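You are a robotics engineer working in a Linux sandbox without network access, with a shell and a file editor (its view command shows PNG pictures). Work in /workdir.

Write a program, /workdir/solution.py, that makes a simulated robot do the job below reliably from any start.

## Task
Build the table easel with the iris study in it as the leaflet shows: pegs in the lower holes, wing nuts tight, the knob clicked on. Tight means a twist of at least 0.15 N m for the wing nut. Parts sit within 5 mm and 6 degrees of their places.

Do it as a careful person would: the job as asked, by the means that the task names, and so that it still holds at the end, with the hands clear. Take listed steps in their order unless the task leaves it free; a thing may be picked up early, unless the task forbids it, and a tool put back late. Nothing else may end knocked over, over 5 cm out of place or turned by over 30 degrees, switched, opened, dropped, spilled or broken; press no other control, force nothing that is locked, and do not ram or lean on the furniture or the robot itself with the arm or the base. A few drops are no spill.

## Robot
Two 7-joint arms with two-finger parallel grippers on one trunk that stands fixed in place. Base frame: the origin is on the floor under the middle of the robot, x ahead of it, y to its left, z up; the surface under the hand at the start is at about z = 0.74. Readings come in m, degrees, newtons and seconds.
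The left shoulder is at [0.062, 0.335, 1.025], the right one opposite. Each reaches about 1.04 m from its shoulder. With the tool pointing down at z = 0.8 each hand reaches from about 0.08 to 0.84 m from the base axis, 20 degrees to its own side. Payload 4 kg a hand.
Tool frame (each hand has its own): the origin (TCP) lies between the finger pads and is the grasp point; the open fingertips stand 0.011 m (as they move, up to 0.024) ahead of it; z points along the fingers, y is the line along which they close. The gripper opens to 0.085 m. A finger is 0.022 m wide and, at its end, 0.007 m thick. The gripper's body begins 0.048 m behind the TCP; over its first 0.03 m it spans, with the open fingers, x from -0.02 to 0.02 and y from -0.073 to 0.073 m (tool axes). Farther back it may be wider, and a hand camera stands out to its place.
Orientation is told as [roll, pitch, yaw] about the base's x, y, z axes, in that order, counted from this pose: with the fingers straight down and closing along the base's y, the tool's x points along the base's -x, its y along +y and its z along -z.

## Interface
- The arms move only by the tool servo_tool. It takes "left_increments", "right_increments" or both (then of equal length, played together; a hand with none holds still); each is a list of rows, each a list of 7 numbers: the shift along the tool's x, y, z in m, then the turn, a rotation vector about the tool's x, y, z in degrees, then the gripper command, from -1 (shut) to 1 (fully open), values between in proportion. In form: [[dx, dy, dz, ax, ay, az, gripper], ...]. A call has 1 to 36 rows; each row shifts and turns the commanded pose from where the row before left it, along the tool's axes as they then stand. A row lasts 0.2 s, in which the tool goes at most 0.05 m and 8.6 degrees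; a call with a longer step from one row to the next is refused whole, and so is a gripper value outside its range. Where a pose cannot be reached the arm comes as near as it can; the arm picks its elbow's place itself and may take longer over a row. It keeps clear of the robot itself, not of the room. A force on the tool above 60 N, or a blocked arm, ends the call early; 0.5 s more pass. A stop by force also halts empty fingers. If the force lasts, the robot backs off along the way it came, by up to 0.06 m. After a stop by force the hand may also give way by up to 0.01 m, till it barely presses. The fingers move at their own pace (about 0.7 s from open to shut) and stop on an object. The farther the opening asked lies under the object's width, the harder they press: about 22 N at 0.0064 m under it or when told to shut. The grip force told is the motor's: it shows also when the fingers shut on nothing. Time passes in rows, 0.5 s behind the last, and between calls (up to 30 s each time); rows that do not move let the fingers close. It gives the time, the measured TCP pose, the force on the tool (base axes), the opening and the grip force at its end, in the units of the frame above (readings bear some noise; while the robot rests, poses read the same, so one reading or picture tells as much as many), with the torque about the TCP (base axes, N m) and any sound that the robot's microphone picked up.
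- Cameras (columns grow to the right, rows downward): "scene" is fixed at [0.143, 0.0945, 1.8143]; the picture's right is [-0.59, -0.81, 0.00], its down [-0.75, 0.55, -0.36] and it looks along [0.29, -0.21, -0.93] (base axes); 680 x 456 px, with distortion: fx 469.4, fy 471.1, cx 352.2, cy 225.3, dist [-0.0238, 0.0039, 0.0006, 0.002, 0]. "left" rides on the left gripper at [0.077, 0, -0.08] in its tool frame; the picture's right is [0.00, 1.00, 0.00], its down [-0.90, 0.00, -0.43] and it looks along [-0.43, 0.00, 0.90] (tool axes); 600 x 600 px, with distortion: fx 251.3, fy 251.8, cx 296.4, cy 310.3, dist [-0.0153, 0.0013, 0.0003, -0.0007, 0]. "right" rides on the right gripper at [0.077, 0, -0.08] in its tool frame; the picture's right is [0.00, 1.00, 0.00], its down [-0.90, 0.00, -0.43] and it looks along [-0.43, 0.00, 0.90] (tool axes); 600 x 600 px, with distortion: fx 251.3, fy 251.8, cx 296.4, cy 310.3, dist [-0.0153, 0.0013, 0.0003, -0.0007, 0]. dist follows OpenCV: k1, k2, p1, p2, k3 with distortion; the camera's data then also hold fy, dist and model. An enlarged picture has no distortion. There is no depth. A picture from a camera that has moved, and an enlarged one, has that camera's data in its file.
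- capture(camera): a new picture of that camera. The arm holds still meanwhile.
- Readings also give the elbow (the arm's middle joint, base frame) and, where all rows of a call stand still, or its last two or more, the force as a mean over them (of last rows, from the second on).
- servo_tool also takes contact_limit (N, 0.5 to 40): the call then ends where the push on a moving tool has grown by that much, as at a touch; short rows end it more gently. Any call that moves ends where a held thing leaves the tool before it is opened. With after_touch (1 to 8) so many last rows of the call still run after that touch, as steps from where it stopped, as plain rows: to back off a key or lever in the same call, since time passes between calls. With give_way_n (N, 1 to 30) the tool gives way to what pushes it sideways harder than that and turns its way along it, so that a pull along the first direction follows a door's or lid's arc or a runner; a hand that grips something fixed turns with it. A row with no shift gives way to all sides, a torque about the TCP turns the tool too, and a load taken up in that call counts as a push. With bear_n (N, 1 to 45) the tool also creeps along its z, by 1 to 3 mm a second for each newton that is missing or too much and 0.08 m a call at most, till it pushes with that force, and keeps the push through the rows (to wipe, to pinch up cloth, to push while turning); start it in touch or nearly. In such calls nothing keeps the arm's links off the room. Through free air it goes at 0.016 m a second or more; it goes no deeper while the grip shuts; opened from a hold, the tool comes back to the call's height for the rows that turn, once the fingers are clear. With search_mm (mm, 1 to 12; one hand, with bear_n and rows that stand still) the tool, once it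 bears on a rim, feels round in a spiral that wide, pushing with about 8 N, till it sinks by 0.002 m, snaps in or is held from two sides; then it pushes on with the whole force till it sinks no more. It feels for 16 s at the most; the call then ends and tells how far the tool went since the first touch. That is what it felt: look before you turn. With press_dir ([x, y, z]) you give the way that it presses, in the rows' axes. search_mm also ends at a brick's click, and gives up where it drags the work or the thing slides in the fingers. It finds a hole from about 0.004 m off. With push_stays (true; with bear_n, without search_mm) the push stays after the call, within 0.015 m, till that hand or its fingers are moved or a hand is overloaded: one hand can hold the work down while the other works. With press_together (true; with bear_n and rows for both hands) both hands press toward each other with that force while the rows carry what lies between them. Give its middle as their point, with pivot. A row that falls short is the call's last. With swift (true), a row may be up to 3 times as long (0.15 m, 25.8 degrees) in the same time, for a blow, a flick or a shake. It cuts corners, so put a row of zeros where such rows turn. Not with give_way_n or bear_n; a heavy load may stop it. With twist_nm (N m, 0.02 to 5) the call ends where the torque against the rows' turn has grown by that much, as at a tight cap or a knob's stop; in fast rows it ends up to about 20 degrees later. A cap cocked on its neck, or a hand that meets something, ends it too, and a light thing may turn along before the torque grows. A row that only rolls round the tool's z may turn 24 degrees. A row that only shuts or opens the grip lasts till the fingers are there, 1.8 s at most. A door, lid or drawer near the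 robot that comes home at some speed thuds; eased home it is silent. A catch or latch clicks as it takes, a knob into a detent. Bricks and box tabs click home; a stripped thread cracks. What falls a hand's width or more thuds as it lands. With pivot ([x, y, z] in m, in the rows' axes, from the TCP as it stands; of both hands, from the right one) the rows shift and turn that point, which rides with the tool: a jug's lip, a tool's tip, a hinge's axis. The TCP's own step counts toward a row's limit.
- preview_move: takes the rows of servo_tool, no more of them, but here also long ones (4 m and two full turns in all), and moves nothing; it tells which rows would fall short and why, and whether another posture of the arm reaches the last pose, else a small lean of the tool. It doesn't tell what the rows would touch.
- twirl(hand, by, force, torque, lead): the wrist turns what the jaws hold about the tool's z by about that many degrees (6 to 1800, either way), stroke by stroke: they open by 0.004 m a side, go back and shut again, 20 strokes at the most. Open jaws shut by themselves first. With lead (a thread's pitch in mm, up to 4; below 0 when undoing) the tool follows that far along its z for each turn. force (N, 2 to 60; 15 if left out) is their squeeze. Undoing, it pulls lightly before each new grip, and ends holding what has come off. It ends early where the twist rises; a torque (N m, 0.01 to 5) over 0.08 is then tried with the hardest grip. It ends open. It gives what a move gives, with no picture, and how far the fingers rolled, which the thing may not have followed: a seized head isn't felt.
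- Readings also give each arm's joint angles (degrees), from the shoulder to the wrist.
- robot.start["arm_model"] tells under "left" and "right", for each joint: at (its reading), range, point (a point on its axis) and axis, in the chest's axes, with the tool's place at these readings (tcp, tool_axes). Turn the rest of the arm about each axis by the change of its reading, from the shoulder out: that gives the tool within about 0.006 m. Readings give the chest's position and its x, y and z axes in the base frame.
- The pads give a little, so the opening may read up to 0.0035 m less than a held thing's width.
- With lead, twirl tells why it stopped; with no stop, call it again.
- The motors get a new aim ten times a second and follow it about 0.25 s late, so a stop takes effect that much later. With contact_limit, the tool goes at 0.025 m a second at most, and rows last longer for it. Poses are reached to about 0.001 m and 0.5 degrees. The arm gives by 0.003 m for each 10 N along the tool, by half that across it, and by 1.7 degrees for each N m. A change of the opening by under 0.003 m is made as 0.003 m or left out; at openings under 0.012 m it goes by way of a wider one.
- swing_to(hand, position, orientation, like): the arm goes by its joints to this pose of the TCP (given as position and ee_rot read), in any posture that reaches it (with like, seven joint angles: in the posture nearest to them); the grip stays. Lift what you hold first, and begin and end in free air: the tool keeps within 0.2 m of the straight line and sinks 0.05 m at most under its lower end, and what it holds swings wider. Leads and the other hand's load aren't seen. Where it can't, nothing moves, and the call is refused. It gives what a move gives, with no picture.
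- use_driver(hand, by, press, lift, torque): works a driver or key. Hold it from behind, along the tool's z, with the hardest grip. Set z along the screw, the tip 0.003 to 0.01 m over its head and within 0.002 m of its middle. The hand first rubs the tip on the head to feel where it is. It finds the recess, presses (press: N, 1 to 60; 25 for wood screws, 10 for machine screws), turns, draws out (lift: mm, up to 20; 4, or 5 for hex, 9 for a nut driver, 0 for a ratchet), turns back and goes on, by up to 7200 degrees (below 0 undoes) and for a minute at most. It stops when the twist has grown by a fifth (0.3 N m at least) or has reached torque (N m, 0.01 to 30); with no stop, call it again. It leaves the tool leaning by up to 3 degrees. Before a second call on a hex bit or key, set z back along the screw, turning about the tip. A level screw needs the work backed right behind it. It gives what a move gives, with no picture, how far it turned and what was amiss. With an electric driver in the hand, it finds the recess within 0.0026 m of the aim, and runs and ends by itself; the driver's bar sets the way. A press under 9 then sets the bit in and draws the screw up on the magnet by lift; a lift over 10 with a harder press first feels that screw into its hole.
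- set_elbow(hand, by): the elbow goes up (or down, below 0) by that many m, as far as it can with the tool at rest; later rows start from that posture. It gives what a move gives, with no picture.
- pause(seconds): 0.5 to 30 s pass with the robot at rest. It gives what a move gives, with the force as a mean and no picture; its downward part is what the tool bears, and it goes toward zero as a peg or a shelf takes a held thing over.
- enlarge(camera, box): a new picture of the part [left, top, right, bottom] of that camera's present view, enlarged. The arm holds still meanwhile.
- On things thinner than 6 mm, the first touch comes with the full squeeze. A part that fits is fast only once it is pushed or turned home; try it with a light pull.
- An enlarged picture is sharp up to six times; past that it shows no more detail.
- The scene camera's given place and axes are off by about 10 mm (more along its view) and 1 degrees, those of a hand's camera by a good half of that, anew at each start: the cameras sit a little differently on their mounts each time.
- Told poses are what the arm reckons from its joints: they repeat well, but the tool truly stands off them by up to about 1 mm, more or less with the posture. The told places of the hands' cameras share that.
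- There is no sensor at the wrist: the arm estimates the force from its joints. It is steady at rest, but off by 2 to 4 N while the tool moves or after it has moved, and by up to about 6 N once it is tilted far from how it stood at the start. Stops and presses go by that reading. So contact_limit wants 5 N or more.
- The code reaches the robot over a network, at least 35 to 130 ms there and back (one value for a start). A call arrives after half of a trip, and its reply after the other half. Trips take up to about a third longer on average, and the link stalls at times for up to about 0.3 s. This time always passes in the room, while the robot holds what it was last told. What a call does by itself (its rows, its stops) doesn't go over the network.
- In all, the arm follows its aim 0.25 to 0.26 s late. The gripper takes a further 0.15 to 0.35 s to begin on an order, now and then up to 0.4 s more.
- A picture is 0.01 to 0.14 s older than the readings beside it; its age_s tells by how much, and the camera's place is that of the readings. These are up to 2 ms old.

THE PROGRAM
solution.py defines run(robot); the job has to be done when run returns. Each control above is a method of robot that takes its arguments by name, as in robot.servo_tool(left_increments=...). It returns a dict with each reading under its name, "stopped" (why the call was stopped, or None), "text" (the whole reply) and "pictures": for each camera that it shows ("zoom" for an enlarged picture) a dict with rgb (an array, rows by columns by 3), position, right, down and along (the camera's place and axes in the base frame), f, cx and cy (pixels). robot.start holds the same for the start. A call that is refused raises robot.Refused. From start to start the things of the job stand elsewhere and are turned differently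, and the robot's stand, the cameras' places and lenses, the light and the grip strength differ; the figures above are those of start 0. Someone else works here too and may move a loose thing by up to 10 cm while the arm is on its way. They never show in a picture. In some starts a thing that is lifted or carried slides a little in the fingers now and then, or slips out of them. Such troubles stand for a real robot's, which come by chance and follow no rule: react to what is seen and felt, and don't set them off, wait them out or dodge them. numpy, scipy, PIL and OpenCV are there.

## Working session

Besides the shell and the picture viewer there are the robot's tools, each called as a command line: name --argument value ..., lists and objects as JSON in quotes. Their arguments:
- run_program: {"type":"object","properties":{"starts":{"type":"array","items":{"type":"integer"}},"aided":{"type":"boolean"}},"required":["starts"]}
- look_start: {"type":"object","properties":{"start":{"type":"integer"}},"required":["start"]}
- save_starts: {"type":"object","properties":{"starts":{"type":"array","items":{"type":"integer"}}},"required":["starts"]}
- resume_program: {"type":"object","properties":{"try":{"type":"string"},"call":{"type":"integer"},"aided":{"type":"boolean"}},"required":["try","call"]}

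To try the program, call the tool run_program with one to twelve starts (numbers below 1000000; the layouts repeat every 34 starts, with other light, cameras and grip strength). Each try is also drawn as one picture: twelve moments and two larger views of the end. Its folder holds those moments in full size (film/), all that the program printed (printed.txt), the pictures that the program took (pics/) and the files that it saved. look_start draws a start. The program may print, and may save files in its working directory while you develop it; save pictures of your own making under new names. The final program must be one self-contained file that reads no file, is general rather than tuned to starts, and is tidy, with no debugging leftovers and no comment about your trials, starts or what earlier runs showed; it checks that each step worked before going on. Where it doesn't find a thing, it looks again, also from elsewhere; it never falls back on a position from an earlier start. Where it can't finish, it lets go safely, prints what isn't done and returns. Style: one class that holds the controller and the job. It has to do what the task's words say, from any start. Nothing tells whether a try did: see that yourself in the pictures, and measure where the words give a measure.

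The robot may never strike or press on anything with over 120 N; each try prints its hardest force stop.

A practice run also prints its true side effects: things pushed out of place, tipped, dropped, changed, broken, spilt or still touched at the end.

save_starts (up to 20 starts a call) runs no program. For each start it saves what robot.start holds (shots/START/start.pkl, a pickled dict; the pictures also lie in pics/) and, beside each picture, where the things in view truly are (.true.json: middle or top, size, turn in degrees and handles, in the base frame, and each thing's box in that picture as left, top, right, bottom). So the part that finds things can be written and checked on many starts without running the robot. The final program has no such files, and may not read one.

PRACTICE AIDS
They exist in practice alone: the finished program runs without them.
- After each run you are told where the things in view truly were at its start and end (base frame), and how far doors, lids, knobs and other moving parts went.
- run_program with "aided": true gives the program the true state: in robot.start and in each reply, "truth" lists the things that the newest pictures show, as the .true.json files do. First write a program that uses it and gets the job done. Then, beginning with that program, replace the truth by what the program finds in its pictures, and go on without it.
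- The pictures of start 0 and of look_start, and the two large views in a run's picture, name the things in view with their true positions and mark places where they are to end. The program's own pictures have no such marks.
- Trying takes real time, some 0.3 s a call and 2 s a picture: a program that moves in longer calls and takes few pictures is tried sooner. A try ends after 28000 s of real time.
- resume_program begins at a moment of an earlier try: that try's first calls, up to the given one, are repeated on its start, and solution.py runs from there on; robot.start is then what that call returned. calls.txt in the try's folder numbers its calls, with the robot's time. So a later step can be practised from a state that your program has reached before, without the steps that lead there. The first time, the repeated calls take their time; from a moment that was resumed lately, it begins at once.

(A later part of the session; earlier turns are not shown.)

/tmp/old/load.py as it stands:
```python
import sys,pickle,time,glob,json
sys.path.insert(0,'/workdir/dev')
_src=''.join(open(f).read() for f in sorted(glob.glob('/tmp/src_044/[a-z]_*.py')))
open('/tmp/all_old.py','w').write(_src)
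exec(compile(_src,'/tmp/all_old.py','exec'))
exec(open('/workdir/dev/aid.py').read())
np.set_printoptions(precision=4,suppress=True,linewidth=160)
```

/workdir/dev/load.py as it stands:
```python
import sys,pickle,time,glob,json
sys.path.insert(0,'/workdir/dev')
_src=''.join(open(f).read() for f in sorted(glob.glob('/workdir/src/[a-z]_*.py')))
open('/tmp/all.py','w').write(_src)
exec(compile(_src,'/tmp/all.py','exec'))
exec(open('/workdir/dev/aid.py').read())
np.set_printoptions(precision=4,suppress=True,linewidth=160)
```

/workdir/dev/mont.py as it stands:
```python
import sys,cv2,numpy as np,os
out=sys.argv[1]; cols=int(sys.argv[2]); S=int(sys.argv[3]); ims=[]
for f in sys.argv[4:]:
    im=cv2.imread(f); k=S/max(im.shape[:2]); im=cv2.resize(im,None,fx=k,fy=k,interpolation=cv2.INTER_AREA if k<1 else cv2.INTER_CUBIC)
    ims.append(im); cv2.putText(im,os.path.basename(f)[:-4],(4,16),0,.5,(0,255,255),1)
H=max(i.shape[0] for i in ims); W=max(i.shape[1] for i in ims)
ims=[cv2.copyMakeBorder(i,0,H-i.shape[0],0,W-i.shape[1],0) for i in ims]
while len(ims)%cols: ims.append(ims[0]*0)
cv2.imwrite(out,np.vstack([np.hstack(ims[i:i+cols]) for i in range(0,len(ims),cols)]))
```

```bash
cd /workdir && grep -v "OFF\|  swing\|verify\|detect" runs/050_start82/printed.txt | cut -c1-165 | sed -n '/PLAN 12/,/PLAN 13/p' | grep -v "  easel \|PUSHER" | head -64
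```

```text
[1090 #657] PLAN 12 mast left seat 2.79 w 10 (0.531,0.179,0.769) tilt 30 dir -40 camup -0.5 | (0.621,-0.052,0.971) tilt 60 dir -74 camup 0.9 cpu 0.63
[1096 #659]   look mast mark 0.83 True share 0.92 scores [82, 82] up [1. 0. 0.] moved [-0.89  0.58] 0.03 true 
[1125 #671]   hold True 153 0.77 slid [ 4.67 -0.02  2.88] [0.07 3.21 0.08] true 
[1134 #674]   WATCH (0.435,-0.039,1.028) tilt 70 dir -0 camup -0.5
[1134 #676]   meas approach off [  0.44  -1.2  215.15] [-0.18 -0.04  0.38] part [315.     0.56] mates [201.     0.85] F [ 0.1  0.  -0.3]
[1138 #679]   meas sink off [  0.54  -1.05 205.16] [-0.18  0.    0.44] part [293.     0.63] mates [204.     0.86] F [0.4 0.1 0.5]
[1143 #680]   sink [ -0.07   1.11 202.13] end [ -0.21   0.92 205.71]
[1145 #683]   meas sink off [  0.4   -0.13 194.44] [-0.21  0.18  0.09] part [284.     0.59] mates [192.     0.91] F [0.2 0.6 0.8]
[1147 #686]   meas sink off [  0.1    0.06 200.48] [-0.17  0.36 -0.06] part [262.     0.68] mates [203.     0.83] F [ 0.4  0.6 -0.4]
[1152 #687]   sink [ -0.8    1.09 202.25] end [ -1.37   1.01 205.63]
[1153 #690]   meas sink off [ -1.14   0.18 206.89] [-0.36  0.31 -0.12] part [273.     0.69] mates [209.     0.86] F [ 0.6 -0.2  1.2]
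[1157 #693]   meas sink off [ -1.43   0.51 211.28] [-0.38  0.49 -0.24] part [270.     0.73] mates [207.     0.86] F [-0.3 -0.1  0.4]
[1160 #694]   sink [ -0.55   1.24 202.35] end [ -1.05   1.71 205.4 ]
[1162 #697]   REHOLD True 258 0.74 [0.2  0.32 0.1 ] [-0.06  0.81 -0.19]
[1162 #697]   meas sink off [  1.64   0.52 186.6 ] [-0.24 -0.46 -0.17] part [259.     0.76] mates [201.    0.9] F [-0.4  0.4  0.6]
[1168 #700]   meas sink off [ 0.67 -1.19 92.39] [-0.76 -0.08  0.11] part [243.     0.61] mates [159.     0.89] F [ 0.2  0.9 -0.4]
[1173 #701]   sink [-0.23 -0.2  92.48] end [-0.39 -0.   95.47]
[1174 #704]   meas sink off [ 0.48 -1.36 79.95] [-1.01 -0.15  0.03] part [229.     0.55] mates [168.     0.88] F [-0.5  0.5  0.3]
[1181 #705]     call servo_tool ['push', 'push'] F [-1.   0.5  0.9] stopped in row 11 (left hand): the force on the tool changed by as muc [] []
[1182 #706]     call servo_tool ['push', 'push'] F [-1.1  0.8  1.9] stopped in row 2 (left hand): the force on the tool changed by as much [] []
[1182 #706]   push sink left 7.03 F [-1.1  0.8  1.9]
[1182 #708]   meas sink off [ 0.19 -1.64 34.49] [-0.74 -0.09  0.09] part [220.     0.37] mates [177.    0.9] F [-1.1  0.8  1.9]
[1187 #709]   sink [ 0.  0. 28.] end [ 2.14  0.15 43.06]
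[1188 #710]     call servo_tool ['push', 'push'] F [-1.   0.3  1. ] stopped in row 3 (left hand): the force on the tool changed by as much [] []
[1189 #711]     call servo_tool ['push', 'push'] F [-2.  -0.3  0.7] stopped in row 3 (left hand): the force on the tool changed by as much [] []
[1189 #711]   push sink left 35.8 F [-2.  -0.3  0.7]
[1189 #713]   REHOLD True 207 0.5 [ 7.81 -0.01 -5.4 ] [ 0.21 -0.99  0.19]
[1189 #713]   meas sink off [-0.28 -0.46 44.03] [-0.19  0.51  0.05] part [192.     0.52] mates [177.     0.89] F [-2.  -0.3  0.7]
[1194 #716]   REHOLD True 205 0.5 [ 9.28 -0.23 -5.2 ] [0.07 0.84 0.11]
[1194 #716]   meas sink off [ 0.14  0.44 59.67] [-0.01  0.37 -0.14] part [203.     0.48] mates [189.     0.89] F [ 0.5  0.8 -0.7]
[1198 #717]   sink [ 0.  0. 28.] end [ 5.02  2.52 58.4 ]
[1200 #718]     call servo_tool ['push', 'push'] F [-2.4  1.7  3.6] stopped in row 2 (left hand): the force on the tool changed by as much [] []
[1201 #719]     call servo_tool ['push', 'push'] F [-1.   0.6  1.8] stopped in row 3 (left hand): the force on the tool changed by as much [] []
[1201 #719]   push sink left 51.21 F [-1.   0.6  1.8]
[1201 #721]   REHOLD True 184 0.53 [-8.   -0.04  3.2 ] [ 0.06 -1.7  -0.06]
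[1201 #721]   meas sink off [ 0.42  0.26 41.46] [-0.12  0.14  0.11] part [185.     0.52] mates [163.     0.91] F [-1.   0.6  1.8]
[1205 #724]   meas sink off [ 0.22  0.97 47.36] [0.13 0.21 0.22] part [190.     0.54] mates [177.    0.9] F [-1.4  0.2 -0.4]
[1210 #725]   sink [-0.  0. 28.] end [ 1.04  3.03 50.62]
[1211 #726]     call servo_tool ['push', 'push'] F [-2.  -0.1  2.2] stopped in row 3 (left hand): the force on the tool changed by as much [] []
[1212 #727]     call servo_tool ['push', 'push'] F [-0.7  0.   1.1] stopped in row 3 (left hand): the force on the tool changed by as much [] []
[1212 #727]   push sink left 43.83 F [-0.7  0.   1.1]
[1212 #729]   meas sink off [ 0.44  0.08 42.59] [-0.3   0.04 -0.08] part [182.     0.54] mates [169.    0.9] F [-0.7  0.   1.1]
[1216 #732]   meas sink off [-0.03 -0.98 48.23] [-0.6   0.21  0.03] part [205.     0.51] mates [179.     0.89] F [-1.8  1.  -1.9]
[1220 #733]   sink [ 0.  0. 28.] end [ 0.82  1.3  51.07]
[1221 #734]     call servo_tool ['push', 'push'] F [-1.8  0.6  2.6] stopped in row 2 (left hand): the force on the tool changed by as much [] []
[1222 #735]     call servo_tool ['push', 'push'] F [-0.9  0.4  0.5] stopped in row 3 (left hand): the force on the tool changed by as much [] []
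[1222 #735]   push sink left 44.27 F [-0.9  0.4  0.5]
[1222 #737]   meas sink off [-0.21 -1.2  42.85] [-0.58  0.19  0.13] part [183.     0.53] mates [159.    0.9] F [-0.9  0.4  0.5]
[1226 #740]   meas sink off [-0.41 -1.32 47.15] [-0.52  0.1   0.05] part [197.    0.5] mates [164.     0.88] F [ 0.  -0.4 -1.8]
[1231 #741]   sink [ 0.5 -0.2 28. ] end [ 1.12  0.85 51.29]
[1232 #742]     call servo_tool ['push', 'push'] F [-0.9  0.8  2.7] stopped in row 3 (left hand): the force on the tool changed by as much [] []
[1233 #743]     call servo_tool ['push', 'push'] F [-0.3  0.3  2.3] stopped in row 3 (left hand): the force on the tool changed by as much [] []
[1233 #743]   push sink left 44.48 F [-0.3  0.3  2.3]
[1233 #745]   meas sink off [-0.24 -2.04 47.48] [-0.94 -0.07 -0.15] part [200.    0.5] mates [150.    0.9] F [-0.3  0.3  2.3]
[1238 #748]   meas sink off [ 0.16 -1.78 58.5 ] [-0.95 -0.21 -0.17] part [217.     0.46] mates [163.    0.9] F [-0.1  0.7 -1. ]
[1242 #749]   sink [-0.4 -0.5 28. ] end [ 2.51  1.72 62.5 ]
[1243 #750]     call servo_tool ['push', 'push'] F [-1.9  2.4  3.1] stopped in row 3 (left hand): the force on the tool changed by as much [] []
[1244 #751]     call servo_tool ['push', 'push'] F [-0.8  2.1  0.6] stopped in row 3 (left hand): the force on the tool changed by as much [] []
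[1244 #751]   push sink left 56.05 F [-0.8  2.1  0.6]
[1244 #753]   meas sink off [ 0.16 -1.01 54.44] [-0.59  0.1   0.21] part [211.    0.5] mates [162.     0.88] F [-0.8  2.1  0.6]
[1249 #756]   meas sink off [-0.24 -1.24 55.43] [-0.63  0.13  0.24] part [212.     0.47] mates [179.     0.89] F [-0.8  1.1 -0.2]
[1253 #757]   sink [-0.7 -0.1 28. ] end [ 0.19  2.31 58.78]
[1254 #758]     call servo_tool ['push', 'push'] F [-0.4  0.6  2.4] stopped in row 3 (left hand): the force on the tool changed by as much [] []
[1255 #759]     call servo_tool ['push', 'push'] F [ 1.5 -1.8  0.4] stopped in row 3 (left hand): the force on the tool changed by as much [] []
```

```bash
cd /workdir && ls runs/050_start82/f06[5-9]* runs/050_start82/f070* | tr '\n' ' '; python3 dev/mont.py /tmp/m.png 3 520 $(ls runs/050_start82/f0671* runs/050_start82/f0676* runs/050_start82/f0708* | head -6)
```

```text
runs/050_start82/f0653_easel.jpg runs/050_start82/f0657_easel.jpg runs/050_start82/f0659_look_mast.jpg runs/050_start82/f0671_easel.jpg runs/050_start82/f0671_hold_mast.jpg runs/050_start82/f0676_meas_mast.jpg runs/050_start82/f0676_meas_mast1.jpg runs/050_start82/f0679_meas_mast.jpg runs/050_start82/f0679_meas_mast1.jpg runs/050_start82/f0683_meas_mast.jpg runs/050_start82/f0683_meas_mast1.jpg runs/050_start82/f0686_meas_mast.jpg runs/050_start82/f0686_meas_mast1.jpg runs/050_start82/f0690_meas_mast.jpg runs/050_start82/f0690_meas_mast1.jpg runs/050_start82/f0693_meas_mast.jpg runs/050_start82/f0693_meas_mast1.jpg runs/050_start82/f0697_meas_mast.jpg runs/050_start82/f0697_meas_mast1.jpg runs/050_start82/f0700_meas_mast.jpg runs/050_start82/f0700_meas_mast1.jpg runs/050_start82/f0704_meas_mast.jpg runs/050_start82/f0704_meas_mast1.jpg runs/050_start82/f0708_meas_mast.jpg runs/050_start82/f0708_meas_mast1.jpg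 
```

View /tmp/m.png

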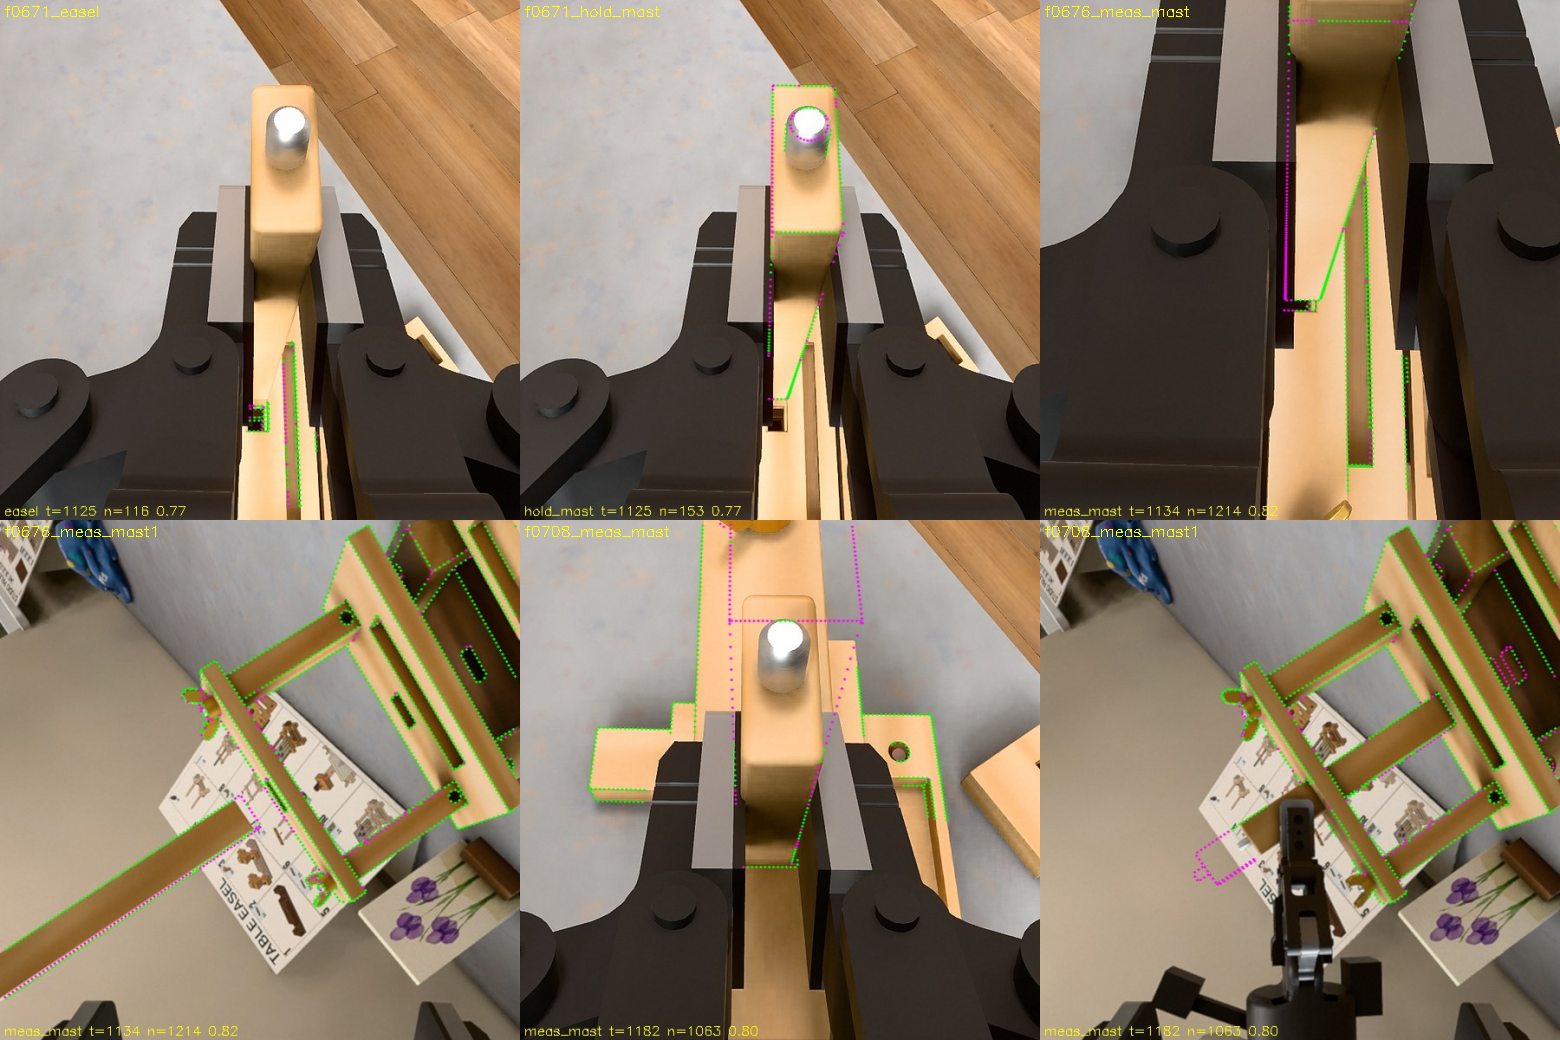

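```bash
cd /workdir && grep -v "OFF\|  swing\|verify\|detect\|call servo" runs/050_start80/printed.txt | cut -c1-150 | sed -n '/PLAN 12/,/PLAN 13/p' | grep -v "  easel \|PUSHER" | sed -n '7,34p'; echo; for s in 77 78 81 84 86 87; do echo "== $s"; grep "meas sink\|REHOLD\|meas approach" runs/050_start$s/printed.txt | grep -B1 -A1 "meas sink" | cut -c1-110 | awk '{print}' | head -8; done; sed -n 1,60p dev/proptest.py
```

```text
[1040 #605]   hold True 165 0.7 slid [1.29 0.01 1.87] [ 0.22  1.79 -0.14] true 
[1050 #608]   WATCH (0.426,-0.309,0.967) tilt 85 dir 60 camup -0.0
[1050 #610]   REHOLD True 249 0.82 [ 0.19 -0.04 -2.72] [ 0.   -1.35 -0.  ]
[1050 #610]   meas approach off [ -4.63   0.35 222.68] [-0.02  1.39 -0.28] part [249.     0.82] mates [227.     0.89] F [ 0.   0.8 -0.4]
[1053 #613]   meas sink off [ -2.16  -0.51 200.12] [-0.32  0.38 -0.2 ] part [264.     0.88] mates [254.     0.81] F [-1.   2.6  0.9]
[1056 #614]   sink [  0.14   1.32 202.08] end [  0.81   0.82 205.36]
[1057 #617]   meas sink off [ -0.01  -0.45 186.05] [-0.41 -0.12  0.32] part [255.     0.88] mates [209.     0.88] F [-0.6  1.2  1.6]
[1063 #620]   meas sink off [ 0.33 -1.69 90.54] [-1.07  0.04  0.06] part [304.     0.81] mates [177.     0.96] F [-1.1  3.   0.3]
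[1066 #621]   sink [-0.46 -0.29 91.81] end [ 1.18 -0.31 94.81]
[1067 #624]   meas sink off [-0.29 -1.28 75.65] [-0.96  0.16 -0.03] part [271.     0.83] mates [183.     0.94] F [-0.5  2.6  0.4]
[1071 #627]   meas sink off [-0.7  -1.86 28.16] [-0.62  0.05 -0.17] part [236.     0.79] mates [194.     0.94] F [-0.2  2.1  0.6]
[1074 #628]   sink [ 0.  0. 28.] end [-0.27  0.08 31.89]
[1077 #630]   push sink left 10.38 F [0.5 1.7 0.3]
[1077 #632]   meas sink off [-0.11 -2.53  9.4 ] [-0.75 -0.01  0.44] part [249.     0.63] mates [222.     0.95] F [0.5 1.7 0.3]
[1081 #635]   REHOLD True 243 0.69 [ 0.2  -0.    0.26] [-0.11 -0.39  0.05]
[1081 #635]   meas sink off [-1.51 -2.58 14.17] [-0.85  0.54  0.19] part [245.     0.69] mates [226.     0.95] F [ 0.   1.3 -0.7]
[1086 #636]   sink [-0.  0. 28.] end [-0.37 -1.1  31.38]
[1089 #638]   push sink left 10.31 F [-1.   1.5 -0.3]
[1089 #640]   REHOLD True 246 0.67 [-0.24 -0.05 -1.17] [ 0.01 -0.6   0.03]
[1089 #640]   meas sink off [-1.53 -2.58  9.42] [-0.8   0.35  0.35] part [247.     0.66] mates [225.     0.95] F [-1.   1.5 -0.3]
[1093 #643]   meas sink off [-1.17 -3.29 14.9 ] [-0.94  0.23  0.71] part [244.     0.69] mates [214.     0.95] F [ 0.7  0.8 -1.3]
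[1098 #644]   sink [-0.1  0.1 28. ] end [ 0.09 -0.14 31.38]
[1101 #646]   push sink left 10.17 F [ 0.6 -0.2  0. ]
[1101 #648]   REHOLD True 255 0.65 [-0.44  0.25 -1.2 ] [-0.1  -0.58 -0.14]
[1101 #648]   meas sink off [-1.29 -3.21  9.35] [-0.9   0.27 -0.44] part [257.     0.66] mates [223.     0.95] F [ 0.6 -0.2  0. ]
[1105 #651]   meas sink off [-1.02 -3.15 15.25] [-0.97  0.15 -0.76] part [249.     0.67] mates [216.     0.95] F [ 2.4  0.8 -0.9]
[1111 #652]   sink [-0.2  0.  28. ] end [-0.45 -0.13 31.1 ]
[1113 #654]   push sink left 10.72 F [0.2 2.3 0.6]

== 77
[1327 #701]   meas approach off [  2.56  -1.2  220.57] [-0.13 -0.6  -0.11] part [225.     0.95] mates [217.   
[1330 #704]   meas sink off [ -0.94  -0.13 196.21] [ 0.16  0.19 -0.25] part [246.     0.93] mates [190.     0.
[1335 #708]   meas sink off [ -0.5   -0.25 185.95] [0.31 0.03 0.19] part [253.     0.92] mates [186.     0.96]
[1341 #711]   meas sink off [ 0.45  0.97 92.27] [ 0.67 -0.54  0.22] part [268.     0.91] mates [155.     0.96]
[1346 #715]   meas sink off [ 0.76  1.07 75.01] [ 0.6  -0.62  0.33] part [243.     0.93] mates [155.     0.97]
[1350 #718]   meas sink off [ 1.08  1.88 28.74] [ 0.62 -0.43 -0.57] part [233.     0.82] mates [184.     0.96]
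[1355 #722]   meas sink off [2.17 2.46 0.11] [ 0.76 -0.69 -0.65] part [228.     0.83] mates [221.     0.97] F 
[1388 #741]   meas approach off [ -1.17 -40.46  34.04] [ 0.14  0.13 -0.3 ] part [234.     0.89] mates [543.   
== 78
[1094 #604]   meas approach off [ -7.44  -1.07 220.77] [-0.45  1.6  -0.35] part [223.     0.91] mates [223.   
[1097 #607]   meas sink off [ -1.37   1.26 200.55] [-0.01  0.1  -0.17] part [252.     0.89] mates [202.     0.
[1101 #611]   meas sink off [  0.46  -0.79 186.3 ] [-0.51 -0.1  -0.44] part [245.     0.88] mates [186.     0.
[1107 #614]   meas sink off [-0.86 -3.52 91.29] [-1.42  0.2  -0.19] part [301.     0.82] mates [140.     0.94]
[1112 #618]   meas sink off [-0.51 -2.77 76.41] [-1.4   0.3  -0.17] part [286.     0.83] mates [157.     0.94]
[1116 #621]   meas sink off [-0.5  -3.48 28.12] [-1.15  0.1  -0.13] part [266.    0.9] mates [179.     0.93] F
[1121 #625]   meas sink off [-0.22 -2.79 -0.64] [-0.86  0.05 -0.05] part [234.     0.85] mates [219.     0.95]
[1167 #652]   REHOLD True 306 0.97 [1.5  0.16 0.36] [ 0.03  1.2  -0.02]
== 81
[1024 #570]   meas approach off [  3.04  -0.33 219.73] [-0.23 -1.36  0.59] part [269.     0.87] mates [191.   
[1027 #573]   meas sink off [ -0.64   1.19 201.47] [-0.04  0.42  0.3 ] part [288.     0.82] mates [215.     0.
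[1031 #577]   REHOLD True 280 0.72 [-0.46  0.02 -0.72] [ 0.02  0.73 -0.01]
[1031 #577]   meas sink off [ -1.4    0.45 185.7 ] [-0.05  1.08 -0.12] part [278.     0.73] mates [201.     0.
[1037 #580]   REHOLD True 303 0.69 [-1.65  0.23  0.05] [-0.12 -0.44 -0.24]
[1037 #580]   meas sink off [ 0.12 -1.05 90.8 ] [-1.2   0.38  0.02] part [303.     0.69] mates [182.     0.73]
[1045 #585]   meas sink off [-0.75 -1.41 84.13] [-1.34  0.56  0.09] part [281.     0.76] mates [192.     0.64]
[1047 #588]   meas sink off [-0.49 -1.81 91.34] [-1.42  0.55  0.  ] part [289.     0.76] mates [168.     0.69]
== 84
[1478 #869]   meas approach off [ -0.2   -0.14 221.2 ] [ 0.07  0.14 -0.24] part [226.     0.89] mates [151.   
[1482 #872]   meas sink off [  0.05   0.05 199.27] [ 0.09  0.19 -0.38] part [264.     0.86] mates [155.     0.
[1486 #876]   meas sink off [ -0.55   0.84 185.82] [ 0.14  0.04 -0.06] part [226.     0.88] mates [144.     0.
[1492 #879]   meas sink off [ 0.29  0.46 93.46] [-0.41 -0.33  0.2 ] part [268.     0.85] mates [126.     0.74]
[1496 #883]   meas sink off [ 0.95  0.68 76.75] [-0.29 -0.35  0.88] part [245.     0.86] mates [120.     0.92]
[1501 #886]   meas sink off [ 0.17 -0.54 28.  ] [-0.15 -0.01 -0.36] part [268.     0.79] mates [119.     0.93]
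[1506 #890]   meas sink off [ 0.59 -0.06  0.77] [-0.11 -0.17 -0.79] part [254.     0.78] mates [184.     0.95]
[1549 #911]   meas approach off [  0.51 -39.68  34.51] [-0.32 -0.06  0.13] part [332.     0.97] mates [481.   
== 86
[984 #534]   meas approach off [  2.88   1.07 221.71] [ 0.17 -0.9  -0.04] part [227.     0.96] mates [199.    
[986 #537]   meas sink off [  1.71  -0.25 199.7 ] [-0.11 -0.29 -0.37] part [240.    0.9] mates [210.     0.88]
[991 #541]   meas sink off [ -0.23  -0.13 186.06] [0.1  0.22 0.28] part [238.     0.91] mates [179.     0.87] 
[997 #544]   meas sink off [-0.13  0.51 90.91] [ 0.15  0.32 -0.23] part [239.     0.83] mates [147.     0.95] 
[1001 #548]   meas sink off [-0.25  1.17 76.32] [ 0.27  0.35 -0.24] part [228.     0.82] mates [149.     0.93]
[1005 #551]   meas sink off [-0.66  0.54 28.  ] [ 0.16  0.23 -0.24] part [212.     0.81] mates [186.     0.91]
[1010 #555]   meas sink off [-0.65  0.39 -0.9 ] [0.07 0.33 0.22] part [213.     0.79] mates [214.     0.94] F 
[1043 #574]   REHOLD True 253 0.99 [-2.01  0.21  1.66] [-0.13 -2.01  0.11]
== 87
[1051 #594]   meas approach off [-13.82  -1.05 227.35] [0.12 4.25 0.46] part [325.    0.8] mates [204.     0.8
[1054 #597]   meas sink off [  0.53  -0.35 198.7 ] [ 0.26 -0.22 -0.21] part [337.     0.83] mates [202.     0.
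[1059 #601]   meas sink off [  0.34  -0.29 185.3 ] [-0.31 -0.02  0.33] part [336.     0.79] mates [197.     0.
[1066 #604]   meas sink off [ 0.51 -2.65 91.35] [-0.73  0.13  0.17] part [323.     0.76] mates [189.     0.83]
[1072 #609]   meas sink off [-0.5  -1.72 72.01] [-0.93  0.38  0.05] part [299.     0.84] mates [173.     0.86]
[1076 #612]   meas sink off [-0.37 -3.74 26.71] [-1.21  0.24 -0.33] part [240.     0.77] mates [183.    0.9] F
[1081 #616]   meas sink off [ 0.38 -3.19  0.43] [-0.99 -0.12  0.11] part [260.     0.76] mates [230.     0.94]
[1119 #637]   REHOLD True 351 0.99 [0.44 0.3  0.4 ] [-0.2   0.44 -0.12]
import os
exec(open('/workdir/dev/load.py').read())
from PIL import Image
def view_of(b,f):
    d=json.load(open(f[:-4]+'.json')); d['rgb']=np.array(Image.open(f).convert('RGB'))
    v=make_view(d,'x')
    if np.linalg.norm(v.told[:3,3]-b.scene.told[:3,3])<.01: v.hand=None; v.pose=v.told@b.scene_mount; return v
    return v
def hand_view(b,f,hand):
    v=view_of(b,f); v.hand=hand; v.pose=v.told@hand.mount; v.tool=v.told@inverse(hand.camera); v.blockers=[(hand_boxes(.085)[:9],v.tool,0.)]; return v
def views_of(b,run,c0,c1):
    import re
    calls=[l.split() for l in open(f'/workdir/runs/{run}/calls.txt') if l[0].isdigit()]
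    shots=[c for c in calls if c[3] in('enlarge','capture')]
    pics=sorted((f for f in glob.glob(f'/workdir/runs/{run}/pics/*.png') if not f.split('/')[-1].startswith('000_')),key=lambda f:int(re.search(r'pics/(\d+)',f)[1]))
    out=[]
    for c,p in zip(shots,pics):
        if c0<=int(c[0])<=c1:
            t=' '.join(c)
            out.append((int(c[0]),p,t))
    return out
def auto_view(b,f):
    v=view_of(b,f)
    if hasattr(v,'hand'): return v
    best=None
    for h in b.hands:
        v=hand_view(b,f,h); tot=0
        for p in b.loose():
            if not p.sort.small:
                s=edge_samples(v,p.sort.form,p.pose)
                if len(s.uv)>5: off,st=edge_matches(v,s,2); tot+=((np.abs(off)<1.5)&(st>0)).any(1).sum()
        if best is None or tot>best[0]: best=tot,v
    return best[1]
CASES=[('047_start24','drop131',97,104,'trough',(.47,.09,.76)),('047_start30','drop66',31,42,'ledge',(.89,-.19,.76)),('047_start31','drop182',148,157,'foot',(.57,.23,.76)),('047_start32','drop222',189,198,'foot',(.46,-.05,.76)),('048_start64','state29',30,42,'foot',(.63,.19,.76)),('047_start32','drop339',305,315,'upright',(.49,0,.76)),('047_start32','drop606',573,584,'upright',(.48,-.3,.76)),('048_start71','state1057',992,997,'study',(.5,-.1,.9))]
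if __name__=='__main__':
  for k in map(int,sys.argv[1].split(',')):
    run,st,c0,c1,name,near=CASES[k]
    b=EaselBuilder(FakeRobot(int(run.split('start')[1])%34)); load_state(b,f'/workdir/runs/{run}/{st}.pkl')
    shots=views_of(b,run,c0,c1); print([(c,p[-14:]) for c,p,t in shots])
    views=[auto_view(b,p) for c,p,t in shots][:4]
    if k==5:
        f=next(p for p in b.missing() if p.name=='foot'); f.pose=shift(.444,-.0103,.755)@turn('z',float(os.environ.get('Y',-63)))@turn('y',-90)@shift(*-f.sort.form.middle)
    part=min((p for p in b.parts[b.done:] if p.name==name),key=lambda p:.05 if p.pose is None else np.linalg.norm(b.centre(p)-near))
    part.pose=None; views=views[::-1]
    t=time.time(); b.find_propped(part,views); print('time',time.time()-t)
    if part.pose is None: print('NONE'); continue
    g=b.rated(name,part.pose,views,without=part); best=part.pose
    print('  ',b.centre(g),g.pose[2,:3],round(g.mark,2),round(g.share,2),round(g.score),is_propped(g.sort,g.pose))
    ims=[]
    for v in views:
        im=draw_fit(v,[(part.sort.form,best,[])]); u=project(v,apply(best,part.sort.form.middle)).astype(int); r=int(.13*v.f/np.linalg.norm(best[:3,3]-v.pose[:3,3]))
        ims.append(cv2.warpAffine(im,np.array([[170/r,0,170-u[0]*170/r],[0,170/r,170-u[1]*170/r]]),(340,340)))
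    cv2.imwrite(f'/tmp/prop{k}.png',np.hstack(ims+[np.zeros_like(ims[0])]*(4-len(ims))))
```

```bash
cd /workdir; ls; wc -l src/*; cat build.sh
```

```text
build.sh
dev
old
pics
runs
shots
solution.py
src
start0
   199 src/a_geom.py
   205 src/b_arm.py
   184 src/c_vision.py
   206 src/d_parts.py
   255 src/e_find.py
   118 src/m_class.py
   204 src/n_move.py
   469 src/o_plan.py
   106 src/p_look.py
    96 src/q_calib.py
   288 src/r_survey.py
   653 src/s_handle.py
   134 src/t_job.py
  3117 total
#!/bin/bash
# usage: build.sh [dev files...]
cd /workdir; cat src/[a-z]_*.py "$@" > solution.py; python3 -c "import ast;ast.parse(open('/workdir/solution.py').read())"; wc -l solution.py
```

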